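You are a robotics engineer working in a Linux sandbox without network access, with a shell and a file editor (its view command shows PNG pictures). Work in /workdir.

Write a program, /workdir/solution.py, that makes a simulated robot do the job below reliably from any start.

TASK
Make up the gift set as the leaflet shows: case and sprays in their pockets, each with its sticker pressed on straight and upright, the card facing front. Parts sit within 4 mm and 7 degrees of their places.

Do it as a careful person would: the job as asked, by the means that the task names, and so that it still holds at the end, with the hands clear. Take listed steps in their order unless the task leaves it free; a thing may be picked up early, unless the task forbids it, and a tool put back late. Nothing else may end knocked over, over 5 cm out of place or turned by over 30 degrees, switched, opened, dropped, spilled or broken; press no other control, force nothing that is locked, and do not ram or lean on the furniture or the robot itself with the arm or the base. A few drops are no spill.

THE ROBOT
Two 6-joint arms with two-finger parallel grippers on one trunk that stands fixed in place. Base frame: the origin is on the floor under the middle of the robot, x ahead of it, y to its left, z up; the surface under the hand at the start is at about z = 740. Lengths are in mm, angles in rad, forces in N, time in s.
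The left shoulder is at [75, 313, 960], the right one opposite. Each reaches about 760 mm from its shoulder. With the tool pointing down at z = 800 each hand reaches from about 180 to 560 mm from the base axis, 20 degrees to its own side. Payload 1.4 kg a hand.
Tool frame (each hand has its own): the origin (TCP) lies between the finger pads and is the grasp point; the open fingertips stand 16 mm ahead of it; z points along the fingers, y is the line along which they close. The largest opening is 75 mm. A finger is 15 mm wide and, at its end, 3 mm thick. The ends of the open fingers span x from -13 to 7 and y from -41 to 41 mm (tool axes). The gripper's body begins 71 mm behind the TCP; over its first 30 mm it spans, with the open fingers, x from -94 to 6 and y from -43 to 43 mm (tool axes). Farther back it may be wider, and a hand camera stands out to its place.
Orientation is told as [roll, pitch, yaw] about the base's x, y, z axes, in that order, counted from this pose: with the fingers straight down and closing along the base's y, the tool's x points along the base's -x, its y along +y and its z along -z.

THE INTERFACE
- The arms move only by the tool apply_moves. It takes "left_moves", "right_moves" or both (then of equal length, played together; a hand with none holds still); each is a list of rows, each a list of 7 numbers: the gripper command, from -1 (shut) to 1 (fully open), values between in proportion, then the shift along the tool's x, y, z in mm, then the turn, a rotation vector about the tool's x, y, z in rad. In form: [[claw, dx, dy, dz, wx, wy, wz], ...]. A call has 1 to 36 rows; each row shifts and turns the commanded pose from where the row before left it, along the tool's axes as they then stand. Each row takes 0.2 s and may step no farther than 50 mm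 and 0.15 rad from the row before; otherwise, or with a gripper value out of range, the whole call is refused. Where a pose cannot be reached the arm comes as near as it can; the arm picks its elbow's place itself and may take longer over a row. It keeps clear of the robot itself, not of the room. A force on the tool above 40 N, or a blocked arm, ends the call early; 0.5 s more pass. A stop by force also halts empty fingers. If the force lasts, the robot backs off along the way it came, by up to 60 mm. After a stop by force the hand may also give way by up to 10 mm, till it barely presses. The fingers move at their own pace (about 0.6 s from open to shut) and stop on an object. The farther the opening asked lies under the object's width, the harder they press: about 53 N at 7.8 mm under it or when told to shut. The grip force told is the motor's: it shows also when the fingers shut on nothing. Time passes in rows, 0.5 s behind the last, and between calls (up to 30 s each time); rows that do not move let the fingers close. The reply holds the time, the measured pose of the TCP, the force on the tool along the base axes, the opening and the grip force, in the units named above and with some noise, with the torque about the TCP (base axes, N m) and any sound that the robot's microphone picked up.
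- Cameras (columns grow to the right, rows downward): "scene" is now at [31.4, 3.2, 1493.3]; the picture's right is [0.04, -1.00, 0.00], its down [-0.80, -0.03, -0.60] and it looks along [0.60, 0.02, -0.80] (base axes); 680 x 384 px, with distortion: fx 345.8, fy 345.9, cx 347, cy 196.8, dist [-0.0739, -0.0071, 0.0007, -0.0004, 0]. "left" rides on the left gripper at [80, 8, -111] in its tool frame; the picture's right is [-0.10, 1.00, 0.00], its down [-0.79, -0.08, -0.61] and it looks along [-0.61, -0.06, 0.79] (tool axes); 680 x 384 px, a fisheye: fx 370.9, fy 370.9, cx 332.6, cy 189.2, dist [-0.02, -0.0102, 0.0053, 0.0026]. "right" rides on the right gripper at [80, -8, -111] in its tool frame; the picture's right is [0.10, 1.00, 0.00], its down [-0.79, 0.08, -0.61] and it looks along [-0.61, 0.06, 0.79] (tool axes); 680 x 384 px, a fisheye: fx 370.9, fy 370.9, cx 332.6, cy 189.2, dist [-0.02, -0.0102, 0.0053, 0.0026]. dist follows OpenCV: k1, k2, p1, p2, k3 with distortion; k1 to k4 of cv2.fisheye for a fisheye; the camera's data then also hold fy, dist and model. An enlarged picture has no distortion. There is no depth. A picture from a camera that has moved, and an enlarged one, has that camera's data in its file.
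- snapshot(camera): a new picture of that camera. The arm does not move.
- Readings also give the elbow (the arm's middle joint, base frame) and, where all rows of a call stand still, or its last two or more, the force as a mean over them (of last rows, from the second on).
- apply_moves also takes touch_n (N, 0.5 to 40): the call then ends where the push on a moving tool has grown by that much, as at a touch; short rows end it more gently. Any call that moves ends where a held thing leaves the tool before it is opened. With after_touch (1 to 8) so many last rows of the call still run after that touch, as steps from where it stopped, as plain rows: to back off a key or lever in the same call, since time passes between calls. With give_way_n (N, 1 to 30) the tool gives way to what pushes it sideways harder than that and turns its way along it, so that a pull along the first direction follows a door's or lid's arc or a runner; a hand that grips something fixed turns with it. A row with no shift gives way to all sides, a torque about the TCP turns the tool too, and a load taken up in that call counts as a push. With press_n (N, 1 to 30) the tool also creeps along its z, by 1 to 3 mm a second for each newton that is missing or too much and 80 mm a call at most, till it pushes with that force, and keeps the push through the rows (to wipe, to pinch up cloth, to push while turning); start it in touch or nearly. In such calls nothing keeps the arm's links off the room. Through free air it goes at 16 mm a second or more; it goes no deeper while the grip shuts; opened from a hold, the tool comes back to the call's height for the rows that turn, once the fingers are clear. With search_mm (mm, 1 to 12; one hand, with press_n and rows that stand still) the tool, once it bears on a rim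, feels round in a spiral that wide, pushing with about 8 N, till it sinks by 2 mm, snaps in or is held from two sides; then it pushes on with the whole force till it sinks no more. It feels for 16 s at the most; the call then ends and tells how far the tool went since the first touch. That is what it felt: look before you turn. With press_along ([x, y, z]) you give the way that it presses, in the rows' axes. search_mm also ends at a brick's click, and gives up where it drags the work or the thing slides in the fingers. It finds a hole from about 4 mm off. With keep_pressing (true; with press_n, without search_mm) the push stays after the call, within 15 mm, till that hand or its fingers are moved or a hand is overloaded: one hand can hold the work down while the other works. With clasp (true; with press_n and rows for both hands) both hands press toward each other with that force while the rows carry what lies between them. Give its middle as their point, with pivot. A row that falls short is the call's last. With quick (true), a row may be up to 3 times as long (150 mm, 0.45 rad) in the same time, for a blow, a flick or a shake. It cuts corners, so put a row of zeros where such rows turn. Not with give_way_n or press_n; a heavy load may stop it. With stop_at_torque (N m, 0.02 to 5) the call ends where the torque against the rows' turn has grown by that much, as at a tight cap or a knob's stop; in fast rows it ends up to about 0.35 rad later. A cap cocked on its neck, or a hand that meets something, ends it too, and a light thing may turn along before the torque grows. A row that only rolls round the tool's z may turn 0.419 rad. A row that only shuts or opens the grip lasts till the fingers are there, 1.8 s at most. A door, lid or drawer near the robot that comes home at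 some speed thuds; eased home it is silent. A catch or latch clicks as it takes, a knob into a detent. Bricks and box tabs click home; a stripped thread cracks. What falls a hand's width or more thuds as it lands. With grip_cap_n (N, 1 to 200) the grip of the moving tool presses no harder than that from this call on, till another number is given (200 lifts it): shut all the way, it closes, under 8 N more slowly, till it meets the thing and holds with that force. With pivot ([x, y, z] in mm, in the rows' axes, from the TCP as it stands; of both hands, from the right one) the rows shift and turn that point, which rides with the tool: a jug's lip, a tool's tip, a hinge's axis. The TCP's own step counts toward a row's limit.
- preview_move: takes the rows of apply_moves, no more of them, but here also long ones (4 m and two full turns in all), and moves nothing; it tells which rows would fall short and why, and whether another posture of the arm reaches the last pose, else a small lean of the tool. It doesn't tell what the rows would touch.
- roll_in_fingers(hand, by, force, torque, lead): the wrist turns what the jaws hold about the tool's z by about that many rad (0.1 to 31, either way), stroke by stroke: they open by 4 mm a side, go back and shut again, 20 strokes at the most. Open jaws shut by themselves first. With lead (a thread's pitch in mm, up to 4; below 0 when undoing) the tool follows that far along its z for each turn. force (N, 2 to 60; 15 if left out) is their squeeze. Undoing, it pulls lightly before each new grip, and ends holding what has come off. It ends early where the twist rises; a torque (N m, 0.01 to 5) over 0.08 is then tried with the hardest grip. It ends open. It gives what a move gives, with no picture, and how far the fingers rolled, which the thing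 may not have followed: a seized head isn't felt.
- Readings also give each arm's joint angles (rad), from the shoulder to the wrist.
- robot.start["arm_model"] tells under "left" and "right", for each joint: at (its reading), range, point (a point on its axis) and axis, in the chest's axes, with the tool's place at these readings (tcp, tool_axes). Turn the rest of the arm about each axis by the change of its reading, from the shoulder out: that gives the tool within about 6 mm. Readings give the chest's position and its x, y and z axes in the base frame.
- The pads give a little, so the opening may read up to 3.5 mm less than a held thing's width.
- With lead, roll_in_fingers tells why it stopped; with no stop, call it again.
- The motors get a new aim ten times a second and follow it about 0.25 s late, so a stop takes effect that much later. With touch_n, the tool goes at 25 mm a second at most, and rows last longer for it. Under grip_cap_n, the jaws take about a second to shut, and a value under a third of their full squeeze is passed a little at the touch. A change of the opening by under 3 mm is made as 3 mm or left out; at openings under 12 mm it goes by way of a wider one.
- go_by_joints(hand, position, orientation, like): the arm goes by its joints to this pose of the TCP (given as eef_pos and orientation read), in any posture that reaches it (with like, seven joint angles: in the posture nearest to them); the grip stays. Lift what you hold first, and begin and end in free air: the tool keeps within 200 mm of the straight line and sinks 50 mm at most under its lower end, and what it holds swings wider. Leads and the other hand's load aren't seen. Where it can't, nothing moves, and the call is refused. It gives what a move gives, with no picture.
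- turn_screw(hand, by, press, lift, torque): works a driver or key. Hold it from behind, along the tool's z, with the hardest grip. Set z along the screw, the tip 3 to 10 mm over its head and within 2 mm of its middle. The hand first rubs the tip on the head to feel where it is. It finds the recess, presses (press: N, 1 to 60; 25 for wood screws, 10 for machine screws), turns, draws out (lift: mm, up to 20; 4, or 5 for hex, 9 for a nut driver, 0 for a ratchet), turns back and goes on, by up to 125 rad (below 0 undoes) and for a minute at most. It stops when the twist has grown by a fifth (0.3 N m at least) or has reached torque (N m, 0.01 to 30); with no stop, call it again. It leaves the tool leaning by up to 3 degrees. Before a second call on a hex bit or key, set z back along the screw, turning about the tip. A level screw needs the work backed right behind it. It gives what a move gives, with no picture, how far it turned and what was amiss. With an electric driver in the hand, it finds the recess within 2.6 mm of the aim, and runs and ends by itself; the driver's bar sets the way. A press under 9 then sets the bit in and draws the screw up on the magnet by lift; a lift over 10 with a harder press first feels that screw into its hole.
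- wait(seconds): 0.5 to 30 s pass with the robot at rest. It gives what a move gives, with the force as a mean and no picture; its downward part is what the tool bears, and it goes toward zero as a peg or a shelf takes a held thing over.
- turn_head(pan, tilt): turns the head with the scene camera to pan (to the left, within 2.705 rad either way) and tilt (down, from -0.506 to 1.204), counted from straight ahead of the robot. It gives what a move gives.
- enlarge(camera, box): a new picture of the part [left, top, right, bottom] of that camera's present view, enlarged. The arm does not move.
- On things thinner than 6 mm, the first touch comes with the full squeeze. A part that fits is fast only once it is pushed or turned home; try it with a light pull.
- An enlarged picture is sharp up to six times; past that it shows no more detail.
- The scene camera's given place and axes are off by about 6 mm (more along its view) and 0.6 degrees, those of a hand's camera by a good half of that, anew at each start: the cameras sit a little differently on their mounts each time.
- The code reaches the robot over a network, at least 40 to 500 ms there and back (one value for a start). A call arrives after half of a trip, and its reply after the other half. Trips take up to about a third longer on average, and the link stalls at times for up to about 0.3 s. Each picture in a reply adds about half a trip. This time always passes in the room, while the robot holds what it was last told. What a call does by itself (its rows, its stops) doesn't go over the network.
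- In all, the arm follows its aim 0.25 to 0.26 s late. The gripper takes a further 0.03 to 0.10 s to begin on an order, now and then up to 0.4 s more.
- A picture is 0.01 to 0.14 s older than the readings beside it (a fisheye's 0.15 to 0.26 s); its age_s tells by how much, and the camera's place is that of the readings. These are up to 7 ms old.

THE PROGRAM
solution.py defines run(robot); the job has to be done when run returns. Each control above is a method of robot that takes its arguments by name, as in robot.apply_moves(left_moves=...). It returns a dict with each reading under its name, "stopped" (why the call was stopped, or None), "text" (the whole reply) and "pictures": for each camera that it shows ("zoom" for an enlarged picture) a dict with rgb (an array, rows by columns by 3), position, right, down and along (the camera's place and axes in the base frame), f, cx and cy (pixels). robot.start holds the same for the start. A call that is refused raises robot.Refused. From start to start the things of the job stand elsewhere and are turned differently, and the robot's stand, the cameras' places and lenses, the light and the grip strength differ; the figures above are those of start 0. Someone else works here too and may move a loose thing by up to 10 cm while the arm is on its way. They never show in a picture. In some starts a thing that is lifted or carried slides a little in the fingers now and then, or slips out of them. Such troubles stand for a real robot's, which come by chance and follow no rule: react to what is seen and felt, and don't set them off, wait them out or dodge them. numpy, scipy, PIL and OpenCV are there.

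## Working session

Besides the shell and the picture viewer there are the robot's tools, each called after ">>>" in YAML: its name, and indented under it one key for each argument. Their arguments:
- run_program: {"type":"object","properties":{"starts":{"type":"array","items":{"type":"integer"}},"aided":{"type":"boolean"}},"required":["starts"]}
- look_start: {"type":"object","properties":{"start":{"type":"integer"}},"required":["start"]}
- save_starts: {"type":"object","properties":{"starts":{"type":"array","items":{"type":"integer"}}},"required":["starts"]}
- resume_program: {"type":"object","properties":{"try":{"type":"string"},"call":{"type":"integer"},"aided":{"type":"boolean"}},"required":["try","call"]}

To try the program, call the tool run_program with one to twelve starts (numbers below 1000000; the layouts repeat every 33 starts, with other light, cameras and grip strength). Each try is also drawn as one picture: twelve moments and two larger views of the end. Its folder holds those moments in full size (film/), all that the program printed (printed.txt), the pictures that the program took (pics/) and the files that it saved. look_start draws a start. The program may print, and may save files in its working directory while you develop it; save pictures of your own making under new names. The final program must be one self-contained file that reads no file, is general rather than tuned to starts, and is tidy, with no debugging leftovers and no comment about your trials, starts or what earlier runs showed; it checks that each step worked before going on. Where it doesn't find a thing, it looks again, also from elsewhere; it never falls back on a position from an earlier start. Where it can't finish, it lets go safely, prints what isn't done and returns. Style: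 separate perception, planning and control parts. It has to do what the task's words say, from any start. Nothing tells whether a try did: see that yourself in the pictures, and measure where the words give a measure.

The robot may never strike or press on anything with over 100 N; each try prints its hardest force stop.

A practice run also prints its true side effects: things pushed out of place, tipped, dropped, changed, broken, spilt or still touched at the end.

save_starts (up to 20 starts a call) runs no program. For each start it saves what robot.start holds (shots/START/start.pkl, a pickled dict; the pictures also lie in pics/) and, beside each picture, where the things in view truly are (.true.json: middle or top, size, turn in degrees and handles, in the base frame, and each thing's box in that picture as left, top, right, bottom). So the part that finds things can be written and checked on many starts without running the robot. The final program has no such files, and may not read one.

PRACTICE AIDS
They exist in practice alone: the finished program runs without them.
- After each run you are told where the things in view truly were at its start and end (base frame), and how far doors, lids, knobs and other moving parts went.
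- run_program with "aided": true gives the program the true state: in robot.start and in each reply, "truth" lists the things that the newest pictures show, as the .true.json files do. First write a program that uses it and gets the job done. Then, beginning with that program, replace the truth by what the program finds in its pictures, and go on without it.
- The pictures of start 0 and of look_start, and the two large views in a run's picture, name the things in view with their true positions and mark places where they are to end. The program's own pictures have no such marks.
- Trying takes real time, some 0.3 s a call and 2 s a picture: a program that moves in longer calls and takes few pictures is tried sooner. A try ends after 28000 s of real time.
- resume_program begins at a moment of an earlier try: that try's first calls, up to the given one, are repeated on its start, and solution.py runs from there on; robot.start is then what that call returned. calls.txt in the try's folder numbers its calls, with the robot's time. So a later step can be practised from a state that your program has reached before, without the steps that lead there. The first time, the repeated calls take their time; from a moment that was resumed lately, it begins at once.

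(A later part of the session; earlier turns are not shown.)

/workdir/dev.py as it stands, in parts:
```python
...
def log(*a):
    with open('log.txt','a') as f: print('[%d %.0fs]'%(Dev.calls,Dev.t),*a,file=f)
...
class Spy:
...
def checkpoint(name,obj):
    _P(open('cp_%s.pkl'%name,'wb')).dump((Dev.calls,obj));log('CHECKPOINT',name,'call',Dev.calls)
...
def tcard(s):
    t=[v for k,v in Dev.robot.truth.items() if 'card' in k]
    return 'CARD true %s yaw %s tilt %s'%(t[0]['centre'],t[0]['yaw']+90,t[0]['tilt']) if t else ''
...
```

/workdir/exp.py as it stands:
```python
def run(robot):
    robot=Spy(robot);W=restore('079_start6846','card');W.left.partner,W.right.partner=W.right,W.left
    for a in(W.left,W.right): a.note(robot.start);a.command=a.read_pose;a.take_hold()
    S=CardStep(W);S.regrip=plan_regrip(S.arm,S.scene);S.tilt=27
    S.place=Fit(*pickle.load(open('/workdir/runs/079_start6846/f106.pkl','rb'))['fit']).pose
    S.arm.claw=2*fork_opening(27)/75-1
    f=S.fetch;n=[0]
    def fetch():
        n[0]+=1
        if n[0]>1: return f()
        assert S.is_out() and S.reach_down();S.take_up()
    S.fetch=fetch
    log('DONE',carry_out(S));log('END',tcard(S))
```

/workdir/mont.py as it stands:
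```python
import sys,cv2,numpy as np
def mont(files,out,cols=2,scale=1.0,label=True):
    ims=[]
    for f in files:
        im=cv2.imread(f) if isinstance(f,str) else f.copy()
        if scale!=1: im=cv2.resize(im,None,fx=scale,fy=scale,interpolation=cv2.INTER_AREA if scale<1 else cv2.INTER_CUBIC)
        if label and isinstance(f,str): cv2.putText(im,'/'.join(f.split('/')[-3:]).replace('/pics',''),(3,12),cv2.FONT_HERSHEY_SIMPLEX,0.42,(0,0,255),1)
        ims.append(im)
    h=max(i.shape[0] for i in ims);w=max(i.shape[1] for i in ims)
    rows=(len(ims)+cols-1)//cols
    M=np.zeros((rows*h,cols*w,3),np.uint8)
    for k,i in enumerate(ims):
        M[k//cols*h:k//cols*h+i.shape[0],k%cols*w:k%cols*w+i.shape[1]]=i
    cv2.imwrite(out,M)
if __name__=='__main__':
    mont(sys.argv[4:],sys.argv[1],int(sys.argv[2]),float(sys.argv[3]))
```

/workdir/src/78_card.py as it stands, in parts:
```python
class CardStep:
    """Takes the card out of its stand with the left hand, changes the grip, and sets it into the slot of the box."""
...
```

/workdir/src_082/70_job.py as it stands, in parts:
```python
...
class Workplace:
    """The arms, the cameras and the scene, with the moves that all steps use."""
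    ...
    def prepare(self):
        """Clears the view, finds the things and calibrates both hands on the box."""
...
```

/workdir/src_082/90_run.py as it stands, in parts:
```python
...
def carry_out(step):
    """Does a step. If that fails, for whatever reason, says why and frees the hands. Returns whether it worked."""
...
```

```bash
cd /workdir; head -40 runs/083_start6846/log.txt | cut -c1-200; head -5 runs/083_start6846/moves.txt | cut -c1-200; python mont.py pics/a.png 2 0.9 runs/083_start6846/v00[1-2].png
```

```text
[339 792s] RAISED 6.5 CARD true [641.0, 292.0, 827.0] yaw 5.0 tilt 5
[339 792s] > CardStep reach_down
[342 800s] RAISED 0.0 CARD true [634.0, 290.0, 811.0] yaw 0.0 tilt 4
[344 806s] DONE False
[344 806s] END CARD true [634.0, 290.0, 811.0] yaw 0.0 tilt 4
341 l reach_down to [642.6 292.6 834.4] len 29.4 err [ 0.1 -0.7  2.2] [-0.2  0.1  0.1]deg F [1.1 0.7 0.9] gap 39.7
344 l withdraw to [607.6 292.6 908.7] len 82.1 err [-0.5 -4.  -1.5] [-0.3  0.1 -0.3]deg F [5.5 1.  0.3] gap 50.5
```

View /workdir/pics/a.png

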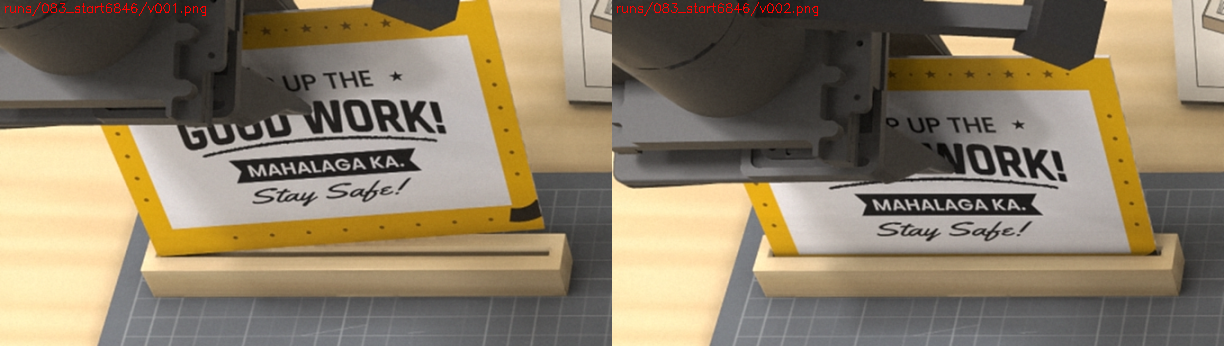

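```bash
cd /workdir && cat src/78_card.py && cat src/64_plan_card.py
```

```text
class CardStep:
    """Takes the card out of its stand with the left hand, changes the grip, and sets it into the slot of the box."""

    def __init__(self, workplace):
        self.workplace, self.scene, self.arm = workplace, workplace.scene, workplace.left
        self.camera = workplace.cameras[self.arm]
        self.onlookers = [workplace.head, workplace.cameras[workplace.right]]
        self.aim = "the card in its slot"
        self.regrip = self.place = self.held = None
        self.reserve = self.tilt = self.foot = self.slant = 0

    def do(self):
        attempt(self.fetch, self.withdraw, 4)
        attempt(self.change_grip, self.lift, 2)
        attempt(self.insert, self.lift, 8)
        grasp = inverse(self.held)
        self.let_go()
        self.scene.card = self.scene.slot()
        self.straighten(grasp)
        self.workplace.rest(self.arm)
        if not self.is_done():
            raise Trouble("the card does not sit in its slot")

    def is_done(self):
        with suppress(Trouble):
            return abs(self.lean([self.workplace.head])) < CARD_LEAN
        return False

    def give_up(self):
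        if self.held is None:
            self.withdraw()
            return
        for action in (self.lift, self.stand, self.let_go):
            with suppress(Trouble):
                action()

    def fetch(self):
        """Gets the card out of its stand and into the fingers, with a firmer push each time it stays in."""
        self.workplace.survey()
        self.workplace.search(self.scene.search_card, "card", [(30, 290), (30, 200)])
        self.regrip = plan_regrip(self.arm, self.scene)
        self.workplace.watch_from_side()
        self.approach()
        for push in (1.5, 1.8, 2.1, 2.5, 2.9, 3.4):
            self.draw_out(push)
            if self.is_out() and self.reach_down():
                return self.take_up()
        raise Trouble("the card does not come out of its stand")

    def is_out(self):
        """Looks how far behind the slot of its stand the card's foot is."""
        view = self.workplace.look(self.workplace.head, transform(self.scene.card, CARD_PIECES[0].corners), 25)
        self.foot = self.scene.card_foot(view)
        return self.foot > 1.5

    def fork_pose(self, shift=(0, 0, 0)):
        return shifted(upright(self.place) @ fork_grasp(self.tilt), shift)

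    def open_wide(self):
        self.arm.grip(fork_opening(self.tilt) + 24)

    def approach(self):
        """Brings the open fingers over the card's upper edge."""
        self.place = self.scene.card
        self.tilt = plan_tilt(self.arm, self.place, self.reserve)
        self.workplace.travel(self.arm, self.fork_pose(ABOVE_CARD))
        self.open_wide()
        self.refit()
        self.tilt = plan_tilt(self.arm, self.place, self.reserve)
        self.arm.move(self.fork_pose(AT_CARD_TOP), 6.0)
        self.refit()

    def withdraw(self):
        """Takes the fingers off the card the way they came, and keeps more reach in reserve for the next time."""
        self.held = None
        self.reserve += 7
        self.open_wide()
        if self.place is not None and self.arm.miss(self.fork_pose(), (60, 60, 60), 30) < 1:
            self.arm.move(self.fork_pose(ABOVE_CARD), 6.0, by_way_of=[self.fork_pose(AT_CARD_TOP)])

    def refit(self):
        view = self.workplace.look(self.camera, transform(self.place, CARD_TOP), 30)
        self.place = self.scene.refit_card(view, self.place)

    def draw_out(self, push):
        """The stand is too far away to hold the fingers square to the card, and a squeeze would jam it
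        in there. So they stay a little open, and a light push forward (N) wedges the card between them.
        As it comes free, it steps onto the top of its stand and stays upright between the fingers."""
        self.open_wide()
        self.arm.move(self.fork_pose(), 6.0)
        self.arm.settle(self.fork_pose(), (2.0, 5.0, 2.5), 4)
        if self.arm.miss(self.fork_pose(), (4.0, 8.0, 9.0), 3.0) > 1:
            raise Trouble("the fingers do not get around the card")
        self.arm.grip(fork_opening(self.tilt), 10.0)
        lead = self.arm.lead_for(X * push, self.arm.joints, transform(self.place, Z * 8))
        with suppress(Trouble):
            self.arm.move(self.fork_pose(), 4.0, lead)
            self.arm.move(self.fork_pose(Z * CARD_LIFT), 10.0, lead)

    def reach_down(self):
        """Takes the card deeper between the fingers. Returns whether it has stayed out of its stand."""
        on_top = upright(self.place) @ make_pose([self.foot, 0, BAR_TOP_Z - BAR_FLOOR_Z])
        self.arm.grip(fork_opening(self.tilt, DEEP_BITE) + 5)
        self.arm.move(on_top @ fork_grasp(self.tilt, DEEP_BITE), 4.0)
        return self.is_out()

    def take_up(self):
        """Pinches the card. That swings its foot off the back of the stand, so it comes to hang lower."""
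        self.pinch()
        self.held, self.scene.card = inverse(shifted(card_grasp(), Z * 40)), None
        attempt(self.present, self.lift, 3)

    def present(self):
        """Lifts the card off its stand and holds it upright before the head's camera."""
        if self.arm.miss(self.fork_pose(), (60, 60, 60), 30) < 1:
            self.workplace.back_off(self.arm, 65, 6.0)
        self.carry(shifted(self.regrip.stopover, Z * 25) @ inverse(self.held))
        self.look_at_load([self.workplace.head], 3.0, range(0, 61, 15))

    def pinch(self):
        """Shuts the fingers lightly, so that the card can settle between them, and then firmly."""
        with suppress(Trouble):
            self.arm.grip(0, 12.0)
        if self.arm.gap > 6:
            raise Trouble("the fingers do not close on the card")
        self.arm.grip(0)

    def look_at_load(self, cameras, doubt=1.0, rises=(0,)):
        """Finds how the card hangs in the fingers. It may be higher than expected by any of some rises."""
        guesses = [self.arm.pose @ self.held @ make_pose(Z * rise) for rise in rises]
        pose, tip = guesses[0], transform(self.arm.pose, Z * TIP)
        corners = np.vstack([transform(guess, CARD_PIECES[0].corners) for guess in guesses])
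        views = [self.workplace.look(camera, corners, 20) for camera in cameras]
        for spread, least_support in [(doubt, 0.85), (3 * doubt, 0.6)]:
            across = 1.8 * spread if len(views) > 1 else 2.5
            freedom = [*freedom_of((across, 2 * spread, 2 * spread), (0, 0, min(spread, 2)), pose[:3, :3]),
                       turn_about(pose[:3, 0] * rad(spread), tip, pose[:3, 3]),
                       turn_about(pose[:3, 1] * rad(min(spread, 2)), tip, pose[:3, 3])]
            fit = max((fit_outline(views, CARD_PIECES, guess, freedom) for guess in guesses), key=attrgetter("support"))
            if trusted(fit, least_support):
                self.held = inverse(self.arm.pose) @ fit.pose
                return
        raise Trouble("the card is not seen in the fingers")

    def carry(self, tool):
        self.workplace.travel(self.arm, tool, load=transform(self.held, card_points()), speed=15.0)

    def stand(self):
        """Stands the card on its lower edge at the stopover."""
        tool = self.regrip.stopover @ inverse(self.held)
        self.carry(shifted(tool, Z * 30))
        self.arm.move(tool, 5.0)

    def change_grip(self):
        """Lets the standing card loose between the fingers, and slides them to where they hold it for its slot."""
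        self.stand()
        self.arm.grip(13)
        tool = self.regrip.stopover @ self.regrip.grasp
        rise = CARD_HEIGHT - CARD_BITE - transform(inverse(self.held), Z * TIP)[2]
        self.arm.move(tool, 6.0, by_way_of=[shifted(self.arm.pose, Z * rise)])
        self.pinch()
        self.held = inverse(self.arm.pose) @ self.regrip.stopover
        self.arm.move(shifted(tool, Z * 40), 8.0)
        self.look_at_load([self.workplace.head], 3.0)

    def tool_for(self, height):
        """The tool's pose with the card's lower edge so high above the top of the box."""
        return entering_card(self.scene, self.slant, height) @ inverse(self.held)

    def choose_slant(self):
        self.slant = plan_slant(self.arm, self.scene, inverse(self.held))[1]

    def insert(self):
        """Lowers the card into its slot under the eyes of the head and the right hand."""
        card = transform(self.arm.pose @ self.held, CARD_PIECES[0].corners)
        if not (self.workplace.sight_box(self.workplace.right, card) or self.scene.find_box()):
            raise Trouble("the gift box is no longer where it was")
        self.choose_slant()
        self.carry(self.tool_for(30))
        self.look_at_load(self.onlookers)
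        self.choose_slant()
        for height in (14, 6):
            self.arm.move(self.tool_for(height), 5.0)
            self.look_at_load(self.onlookers)
        self.arm.settle(self.tool_for(4), (1.0, 1.0, 2.0), 6)
        for depth in (10, min(SLOT_DEPTH, SLOT_PLAY / rad(self.slant + 0.1))):
            self.arm.move(self.tool_for(-depth - 2), 2.5)
            if self.arm.pose[2, 3] - self.tool_for(-depth)[2, 3] > 5:
                raise Trouble("the card does not go into its slot")

    def lift(self):
        self.arm.move(shifted(self.arm.pose, [-8, 0, 30]), 3.0, by_way_of=[shifted(self.arm.pose, [-1.5, 0, 15])])

    def let_go(self):
        self.arm.grip(44)
        self.held = None
        self.arm.move(shifted(self.arm.pose, [-5, 0, CARD_BITE + 8]), 6.0)

    def lean(self, cameras):
        corners = transform(self.scene.slot(), CARD_PIECES[0].corners)
        lean = self.scene.card_lean([self.workplace.look(camera, corners, 20) for camera in cameras])
        if lean is None:
            raise Trouble("the card is not seen in its slot")
        return lean

    def straighten(self, grasp):
        """The card has so much play in its slot that it may lean too far. Then a finger eases it upright."""
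        for _ in range(4):
            lean = self.lean(self.onlookers)
            if abs(lean) < CARD_LEAN - 1:
                return
            tool, way = nudging_pose(self.scene, lean, self.slant, grasp), -np.sign(lean)
            self.arm.move(tool, 5.0)
            self.arm.grip(22)
            for _ in range(8):
                tool[0, 3] = self.arm.pose[0, 3] + way * (1.0 + 1.5 * abs(lean))
                self.arm.move(tool, 1.5)
                lean = self.lean(self.onlookers)
                if way * lean > -0.3:
                    break
            self.arm.grip(44)
            self.arm.move(shifted(tool, [-8, 0, 32]), 6.0)
# ---------------------------------------------------------------------------
# Planning: how to get the card out of its stand and into the box
# ---------------------------------------------------------------------------

CARD_BITE, DEEP_BITE = 55.0, 72.0
CARD_LIFT = 24.0
# The way in to the standing card, as shifts from the grasp.
ABOVE_CARD, AT_CARD_TOP = (-25.0, 0.0, CARD_BITE + 20), (-8.0, 0.0, CARD_BITE - 10)

Regrip = namedtuple("Regrip", "stopover grasp")
Regrip.__doc__ = """The pose in which the card is stood for a change of grip, and the grasp it then gets."""


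def card_grasp(lean=0.0, y=0.0):
    """The tool's pose in the card's frame when it pinches the card from above, leaning to the left."""
    return tip_pose([0, y, CARD_HEIGHT - CARD_BITE], axes_from(rotation(-X * rad(lean)) @ -Z, -X))


def fork_opening(tilt, bite=CARD_BITE):
    return CARD_THICKNESS + bite * np.sin(rad(tilt))


def fork_grasp(tilt, bite=CARD_BITE):
    """The tool's pose in the card's frame when it is tilted and partly open, so that the near
    finger's tip touches the card's face and the far finger its upper edge."""
    axes = rotation(-Y * rad(tilt)) @ card_grasp()[:3, :3]
    return tip_pose(Z * (CARD_HEIGHT - bite) - axes[:, 1] * fork_opening(tilt, bite) / 2, axes)


def entering_card(scene, slant, height):
    """The card's pose on the way into its slot, leaning towards the robot by a slant (degrees),
    with its lower edge at a height above the box."""
    middle = Z * SLOT_DEPTH / 2
    return scene.slot() @ make_pose(middle, rotation(-Y * rad(slant))) @ make_pose(middle + Z * height)


def nudging_pose(scene, lean, slant, grasp):
    """The tool's pose with its fingers around the top of the card that leans in its slot (degrees).
    They are slanted more than in the grasp, which leaves the arm some reach."""
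    tips = make_pose([2 + 95 * np.tan(rad(lean)), 0, CARD_HEIGHT - 22], rotation(-Y * rad(slant + 12)))
    return scene.slot() @ tips @ shifted(grasp, -Z * (CARD_HEIGHT - CARD_BITE))


def card_points():
    return fill([CARD_PIECES[0].corners])


def plan_stopover(arm, scene, grasp):
    """A free place within easy reach on which to stand the card."""
    obstacles = Obstacles(scene)
    for x in (-20, -55, 15, -150):
        for y in (270, 235, 305):
            spot = transform(scene.box, [x, y, 0])
            pose = flat_pose([*spot[:2], scene.ground(spot)], yaw_of(scene.box))
            tools = [pose @ card_grasp(), pose @ grasp]
            room = min(obstacles.clearance(card_points(), [shifted(pose, Z * 13)]),
                       obstacles.clearance(hand_points(10), tools))
            if room > 12 and strain(arm, [shifted(tool, Z * 40) for tool in tools]) < 0.5:
                return pose
    raise Trouble("there is no room to change the grip on the card")


def plan_slant(arm, scene, grasp):
    """The cost of taking the card into its slot in a grasp, and the slant that keeps the arm from being stretched."""
    def cost(slant):
        tools = [entering_card(scene, slant, height) @ grasp for height in (28, -SLOT_DEPTH)]
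        return (slant / 6) ** 2 + strain(arm, tools)

    return min((cost(slant), slant) for slant in range(9))


def plan_regrip(arm, scene):
    """The most upright grasp in which the card reaches its slot, and where to change to it."""
    cost, lean = min((lean / 30 + plan_slant(arm, scene, shifted(card_grasp(lean, 45), X * 4))[0], lean)
                     for lean in range(37, 56, 3))
    if not np.isfinite(cost):
        raise Trouble("the card's slot is out of reach")
    return Regrip(plan_stopover(arm, scene, card_grasp(lean, 45)), card_grasp(lean, 45))


def plan_tilt(arm, card, reserve):
    """The least tilt of the tool (degrees) that reaches the standing card with some mm in reserve."""
    raised = shifted(upright(card), [reserve, 0, CARD_LIFT + 6])
    cost, tilt = min((tilt / 8 + strain(arm, [raised @ fork_grasp(tilt)]), tilt) for tilt in range(14, 32))
    if not np.isfinite(cost):
        raise Trouble("the card is out of reach")
    return tilt
```

```bash
cd /workdir && cat exp_slip.py && cat exp_full.py && cat build.sh cardsum.sh leans.sh lg.sh && cat dev.py | head -150
```

```text
def slide_clear(self):
    for _ in range(4):
        foot = self.scene.card_foot(self.stand_view())
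        if not 1.5 < foot < 8.4: break
        self.arm.move(shifted(self.arm.pose, X * (10.0 - foot)), 2.0)
    return foot
CardStep.slide_clear=slide_clear
def run(robot):
    robot=Spy(robot);W=Workplace(robot);W.prepare();S=CardStep(W);checkpoint('card',W)
    log('DONE',carry_out(S));log('END',tcard(S))
def final_truth():
    T=Dev.robot.truth
    if not T: return
    B=shifted(tpose('gift box')[0],[0,0,12]);out=[]
    for p,k in zip(PARTS,('mask case','blue pocket','pink pocket')):
        P,tilt=tpose(k);P=inverse(B)@P;out.append('%s %s y%.0f t%s'%(k[:4],(P[:3,3]-[POCKET_X,p.pocket,p.size[2]/2-p.depth]).round(0),np.degrees(yaw_of(P)),tilt))
        s=[s for s in STICKERS if s.part is p][0];S,tilt=tpose(s.name);S=inverse(B)@S
        out.append('%s %s y%.0f t%s'%(s.name[:3],(S[:3,3]-[POCKET_X+s.middle,p.pocket,p.size[2]-p.depth]).round(0),np.degrees(yaw_of(S)),tilt))
    C,tilt=tpose('card');C=inverse(B)@C;out.append('card %s y%.0f t%s'%((C[:3,3]-[SLOT_X,0,42]).round(0),np.degrees(yaw_of(C)),tilt))
    log('FINAL',' | '.join(out).replace('.',''))
_co=carry_out
def carry_out(step):
    checkpoint(step.aim.split()[1]+('_st' if 'sticker' in step.aim else ''),step.workplace);return _co(step)
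_run=run
def run(robot):
    _run(Spy(robot));final_truth()
cd /workdir; python3 mk.py dev
for r in runs/$1*; do echo -n "${r#runs/} "; grep -E "RAISED|draw_out|take_up|PLAN|TROUBLE.*(card|left the)" $r/log.txt | sed -n "/PLAN/,\$p" | sed -E 's/^\[[0-9]+ [0-9]+s\] //; s/> CardStep draw_out/D/; s/> CardStep take_up/T/; s/RAISED ([-0-9.]+) CARD true \[([0-9]+).0, [0-9.]+, ([0-9]+).0\] yaw [-0-9.]+ tilt ([0-9]+)/\1(\2,\3,\4)/; s/PLAN tilt ([0-9]+).*/t\1/; s/TROUBLE.*left the.*/!/; s/TROUBLE the card //' | tr '\n' ' ' | cut -c1-260; done
for d in runs/$1_*; do echo $d $(grep 'look_at_load CARD' $d/log.txt | tail -1 | sed 's/.*slant/slant/'); grep -E "   lean|TROUBLE|TIPPED|STRAIGHT|END" $d/log.txt | python3 -c "
import sys,re
o=[]
for l in sys.stdin:
    m=re.search(r'lean (\S+) CARD true \[(\d+).*gap (\d+).* x (\S+) el (\S+)',l)
    o.append(('|%s(%s)|'%(m[1],m[2]) if int(m[3])>30 else '%s@%s'%(m[1],m[4])+('e'+m[5] if float(m[5])<.8 else '')) if m else '\n  '+l.split(']',1)[1].strip()[:60])
print(' ',*o)"; done
# lg.sh RUN pattern
grep -E "$2" runs/$1*/log.txt | sed 's/^runs\/[0-9]*_start//; s/\/log.txt//; s/  */ /g; s/\[ /[/g' | cut -c1-${3:-170}
# ---- dev hooks (not part of the final program)
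import pickle,os,time,sys
np.set_printoptions(precision=2,suppress=True,linewidth=200)
class Dev: n=0;calls=0;t=0;robot=None;tag=''
def log(*a):
    with open('log.txt','a') as f: print('[%d %.0fs]'%(Dev.calls,Dev.t),*a,file=f)
def fmt(T): return '%s rpy%s'%(T[:3,3].round(1),np.degrees(Rotation.from_matrix(T[:3,:3]).as_euler('xyz')).round(1))
def tw(e): return '%s %sdeg'%(e[:3].round(1),np.degrees(e[3:]).round(1))
class Spy:
    def __init__(s,r): s._r=r;s.start=r.start;s.Refused=r.Refused;Dev.robot=s;s.truth={}
    def __getattr__(s,k):
        def f(**kw):
            Dev.calls+=1;r=getattr(s._r,k)(**kw);Dev.t=r.get('time_s',Dev.t);s.last=r
            for t in r.get('truth') or []: s.truth[t['name']]=t
            if r.get('stopped'): log('STOPPED',k,r['stopped'])
            extra=[l for l in r['text'].split('\n') if not l.startswith(('left_','right_','chest','head pan','time_s')) and 'joints allow' not in l and 'times; it has' not in l and l!='taken']
            if extra: log('TEXT',extra)
            return r
        return f
_vi=View.__init__
def _view_init(s,p,pose,gains=None):
    _vi(s,p,pose,gains);Dev.n+=1;s.n=Dev.n
    cv2.imwrite('v%03d.png'%Dev.n,np.asarray(p['rgb'])[...,::-1])
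    
    pickle.dump(dict(f=p['f'],cx=p['cx'],cy=p['cy'],pose=pose,gains=gains,truth=dict(Dev.robot.truth)),open('v%03d.pkl'%Dev.n,'wb'))
View.__init__=_view_init
_fo=fit_outline
def fit_outline(views,pieces,pose,freedom,spacing=2.0,floor=-np.inf):
    F=_fo(views,pieces,pose,freedom,spacing,floor);Dev.k=getattr(Dev,'k',0)+1
    if sys._getframe(2).f_code.co_name=='<genexpr>': Dev.k-=1;return F
    log(' fit',Dev.k,sys._getframe(1).f_code.co_name,'v',[v.n for v in views],'sup %.2f seen %.2f'%(F.support,F.seen),'d',tw(difference(F.pose,pose)),'->',fmt(F.pose))
    pickle.dump(dict(views=[(v.n,v.pose,v.hidden) for v in views],pieces=[(p.corners,getattr(p.test,'__name__',''),p.solid) for p in pieces],pose=pose,freedom=freedom,spacing=spacing,floor=floor,fit=tuple(F)),open('f%03d.pkl'%Dev.k,'wb'))
    return F
class _P(pickle.Pickler):
    def persistent_id(s,o):
        for i,t in enumerate(PARTS+STICKERS):
            if o is t: return 'T:%d'%i
        return 'robot' if isinstance(o,Spy) else ('G:'+o.__name__ if (isinstance(o,type) or callable(o)) and getattr(o,'__name__',None) in globals() and globals()[o.__name__] is o and getattr(o,'__module__','')==__name__ else None)
class _U(pickle.Unpickler):
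    def persistent_load(s,i): return Dev.robot if i=='robot' else (PARTS+STICKERS)[int(i[2:])] if i[0]=='T' else globals()[i[2:]]
def checkpoint(name,obj):
    _P(open('cp_%s.pkl'%name,'wb')).dump((Dev.calls,obj));log('CHECKPOINT',name,'call',Dev.calls)
def restore(run,name):
    Dev.calls,obj=_U(open('/workdir/runs/%s/cp_%s.pkl'%(run,name),'rb')).load();return obj
_move=Arm.move
def _move2(s,pose,speed=12.0,extra=0.0,by_way_of=()):
    p0=s.pose;r=_move(s,pose,speed,extra,by_way_of);by=sys._getframe(1).f_code.co_name
    with open('moves.txt','a') as f: print(Dev.calls,s.side[0],by,'to',pose[:3,3].round(1),'len %.1f'%norm(pose[:3,3]-p0[:3,3]),'err',tw(difference(s.pose,pose)),'F',s.force,'gap',s.gap,file=f)
    return r
Arm.move=_move2

_ti=Trouble.__init__
def _t_init(s,*a): _ti(s,*a);sys._getframe(1).f_code.co_name!='do' and log('TROUBLE',*a)
Trouble.__init__=_t_init
def tpose(name):
    t=[v for k,v in Dev.robot.truth.items() if name in k]
    if not t: return np.eye(4),0
    t=t[0];return flat_pose(t['centre'],rad(t['yaw']+90))@make_pose([0,7.5*('spray' in t['name']),0]),t['tilt']
def vs(W,name,pose):
    """believed pose against truth, both in the box frame"""
    if not Dev.robot.truth: return ''
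    B=tpose('gift box')[0] if any('gift box' in k for k in Dev.robot.truth) else make_pose([500,265+tpose('navy')[0][1,3],760])
    T,tilt=tpose(name);T=inverse(shifted(B,[0,0,12]))@T;P=inverse(W.scene.box)@pose
    return 'TRUE %s yaw %.0f tilt %s | believed %s'%(T[:3,3].round(1),np.degrees(yaw_of(T)),tilt,fmt(P))
def trace(cls,name,after=None):
    f=getattr(cls,name)
    def g(s,*a,**k):
        log('>',cls.__name__,name);r=f(s,*a,**k)
        if after: log('  ',name,after(s,r))
        return r
    setattr(cls,name,g)
_key=lambda s:s.part.name.split()[0]+(' mask' if s.part is CASE else ' pocket')
trace(PartStep,'refit',lambda s,r:vs(s,_key(s),s.place))
trace(PartStep,'look_at_load',lambda s,r:vs(s,_key(s),s.arm.pose@s.held)+' held '+fmt(s.held))
trace(PartStep,'approach',lambda s,r:fmt(r.grasp)+' goal '+fmt(r.goal))
for n in('put','let_go','recover'): trace(PartStep,n)
def vsk(s,pose): return vs(s,s.sticker.name,pose)+' part '+vs(s,s.sticker.part.name.split()[0]+(' mask' if s.sticker.part is CASE else ' pocket'),s.scene.places[s.sticker.part.name]).split('|')[0]
trace(StickerStep,'fit',lambda s,r:vsk(s,r)+' goal '+fmt(inverse(s.scene.box)@s.goal))
_fls=Scene.fit_laid_sticker
def _fls2(s,st,views):
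    r=_fls(s,st,views);T,tilt=tpose(st.name);P=tpose(st.part.name.split()[0]+(' mask' if st.part is CASE else ' pocket'))[0]
    log('   LAID',st.name,'off',r is not None and tw(r),'TRUE off',(inverse(P)@T)[:3,3].round(1)-[st.middle,0,st.part.size[2]/2],'yaw %.0f tilt'%np.degrees(yaw_of(inverse(P)@T)),tilt);return r
Scene.fit_laid_sticker=_fls2
for n in('plan','peel','bring','line_up','release','press'): trace(StickerStep,n)
_play=Arm.play
def _play2(s,path,extra=0.0):
    j0=s.joints;_play(s,path,extra);e=difference(s.read_pose,s.chain.pose(path[-1]))
    if norm(e[:3])>20 or norm(e[3:])>.06:
        log('SHORT',s.side,tw(e),'from',j0,'to',path[-1],'got',s.joints,'rows',len(path))
Arm.play=_play2
_send=Arm.send
def _send2(s,commands,**o):
    _send(s,commands,**o);r=Dev.robot.last
    with open('stiff.pkl','ab') as f: pickle.dump((s.side,s.command,s.joints,r[s.side+'_ft_force'],r[s.side+'_ft_torque'],sys._getframe(3).f_code.co_name),f)
Arm.send=_send2

def tcard(s):
    t=[v for k,v in Dev.robot.truth.items() if 'card' in k]
    return 'CARD true %s yaw %s tilt %s'%(t[0]['centre'],t[0]['yaw']+90,t[0]['tilt']) if t else ''
def bcard(s,P): 
    off=s.scene.box[:3,3]-[500,round((s.scene.box[1,3]-8)/50)*50+5,772]
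    return ' bel %s %s'%((transform(P,Z*61)-off).round(1),fmt(P).split('rpy')[1])
trace(CardStep,'look_at_load',lambda s,r:tcard(s)+bcard(s,s.arm.pose@s.held)+' slant %d el %.2f'%(s.slant,s.arm.joints[2])+' tip in card '+str(transform(inverse(s.held),Z*TIP).round(1)))
for n in('approach','draw_out','reach_down','take_up','change_grip','insert','lift','let_go'): trace(CardStep,n)
_cr=Scene.card_foot
def _cr2(s,v): r=_cr(s,v);log('RAISED',r,tcard(s));return r
Scene.card_foot=_cr2
_pc=plan_tilt
def plan_tilt(a,c,r):
    p=_pc(a,c,r);log('PLAN tilt',p);return p
_dab=StickerStep.dab
def _dab2(s,arm,tool,point):
    r=_dab(s,arm,tool,point)
    with open('dabs.txt','a') as f: print(Dev.calls,s.sticker.name[:4],arm.side[0],r,tw(difference(arm.pose,shifted(tool,point))),'F',arm.force,'j',arm.joints,file=f)
    return r
StickerStep.dab=_dab2
_note=Arm.note
def _note2(s,r): _note(s,r);s.force=np.array(r[s.side+'_ft_force'])
Arm.note=_note2
trace(CardStep,'lean',lambda s,r:'%.1f %s box %s gap %s x %.1f el %.2f'%(r,tcard(s),tpose('gift box')[0][0,3],s.arm.gap,(inverse(s.scene.slot())@s.arm.pose)[0,3],s.arm.joints[2]))
trace(StickerStep,'misalignment',lambda s,r:tw(r))
```

```bash
cd /workdir && cat > exp_cardonly.py <<'E'
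def run(robot):
    robot=Spy(robot);W=Workplace(robot);W.prepare();S=CardStep(W);checkpoint('card',W)
    log('DONE',carry_out(S));log('END',tcard(S))
E
cp exp_cardonly.py exp.py && sh build.sh && cat src/90_run.py && diff src_082/78_card.py src/78_card.py; diff src_082/64_plan_card.py src/64_plan_card.py
```

```text
# ---------------------------------------------------------------------------
# The job
# ---------------------------------------------------------------------------

def carry_out(step):
    """Does a step. If that fails, for whatever reason, says why and frees the hands. Returns whether it worked."""
    try:
        step.do()
    except Exception as error:
        print(f"Gave up on '{step.aim}': {error}.")
        with suppress(Trouble):
            step.give_up()
        return False
    return True


def run(robot):
    """Does the steps in the leaflet's order, then looks the set over and says what is not done."""
    workplace = Workplace(robot)
    steps = [*(PartStep(workplace, part) for part in PARTS),
             *(StickerStep(workplace, sticker) for sticker in STICKERS),
             CardStep(workplace)]
    try:
        workplace.prepare()
        worked = [step for step in steps if carry_out(step)]
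        workplace.survey()
        steps = [step for step in steps if not (step in worked and step.is_done())]
    except Exception as error:
        print(f"Stopped: {error}.")
    for step in steps:
        print(f"Not done: {step.aim}.")
    if not steps:
        print("The gift set is made up.")
10c10
<         self.reserve = self.tilt = self.slant = 0
---
>         self.reserve = self.tilt = self.foot = self.slant = 0
46,48c46,47
<             foot = self.slide_clear()
<             if foot > 1.5:
<                 return self.take_up(foot)
---
>             if self.is_out() and self.reach_down():
>                 return self.take_up()
51,52c50,54
<     def stand_view(self):
<         return self.workplace.look(self.workplace.head, transform(self.scene.card, CARD_PIECES[0].corners), 25)
---
>     def is_out(self):
>         """Looks how far behind the slot of its stand the card's foot is."""
>         view = self.workplace.look(self.workplace.head, transform(self.scene.card, CARD_PIECES[0].corners), 25)
>         self.foot = self.scene.card_foot(view)
>         return self.foot > 1.5
98,117c100,108
<     def slide_clear(self):
<         """Slides a card that stands at the very edge of the slot a little farther.
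<         Returns how far behind the slot it stands."""
<         for _ in range(4):
<             foot = self.scene.card_foot(self.stand_view())
<             if not 1.5 < foot < 5.0:
<                 break
<             self.arm.move(shifted(self.arm.pose, X * (7.0 - foot)), 2.0)
<         return foot
< 
<     def take_up(self, foot):
<         """Leans the card towards the robot till it lies in the fingers' plane, and pinches it.
<         Its foot may slip off the back of the stand; then the fingers follow it, and may hold less of it."""
<         tool = upright(self.place) @ leaning_card(foot, self.tilt - 4) @ card_grasp()
<         self.arm.move(tool, 4.0, by_way_of=[shifted(self.arm.pose, -X * 14)])
<         view = self.stand_view()
<         if self.scene.card_is_in_stand(view):
<             raise Trouble("the card has slid back into its stand")
<         if self.scene.card_foot(view) == BAR_BACK:
<             self.arm.move(tool @ make_pose(Z * 15), 4.0)
---
>     def reach_down(self):
>         """Takes the card deeper between the fingers. Returns whether it has stayed out of its stand."""
>         on_top = upright(self.place) @ make_pose([self.foot, 0, BAR_TOP_Z - BAR_FLOOR_Z])
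>         self.arm.grip(fork_opening(self.tilt, DEEP_BITE) + 5)
>         self.arm.move(on_top @ fork_grasp(self.tilt, DEEP_BITE), 4.0)
>         return self.is_out()
> 
>     def take_up(self):
>         """Pinches the card. That swings its foot off the back of the stand, so it comes to hang lower."""
5c5
< CARD_BITE = 55.0
---
> CARD_BITE, DEEP_BITE = 55.0, 72.0
19,20c19,20
< def fork_opening(tilt):
<     return CARD_THICKNESS + CARD_BITE * np.sin(rad(tilt))
---
> def fork_opening(tilt, bite=CARD_BITE):
>     return CARD_THICKNESS + bite * np.sin(rad(tilt))
23c23
< def fork_grasp(tilt):
---
> def fork_grasp(tilt, bite=CARD_BITE):
27,32c27
<     return tip_pose(Z * (CARD_HEIGHT - CARD_BITE) - axes[:, 1] * fork_opening(tilt) / 2, axes)
< 
< 
< def leaning_card(foot, tilt):
<     """The card's pose, from where it was in its stand, when it rests on top of that and leans towards the robot."""
<     return make_pose([foot, 0, BAR_TOP_Z - BAR_FLOOR_Z], rotation(-Y * rad(tilt)))
---
>     return tip_pose(Z * (CARD_HEIGHT - bite) - axes[:, 1] * fork_opening(tilt, bite) / 2, axes)
```

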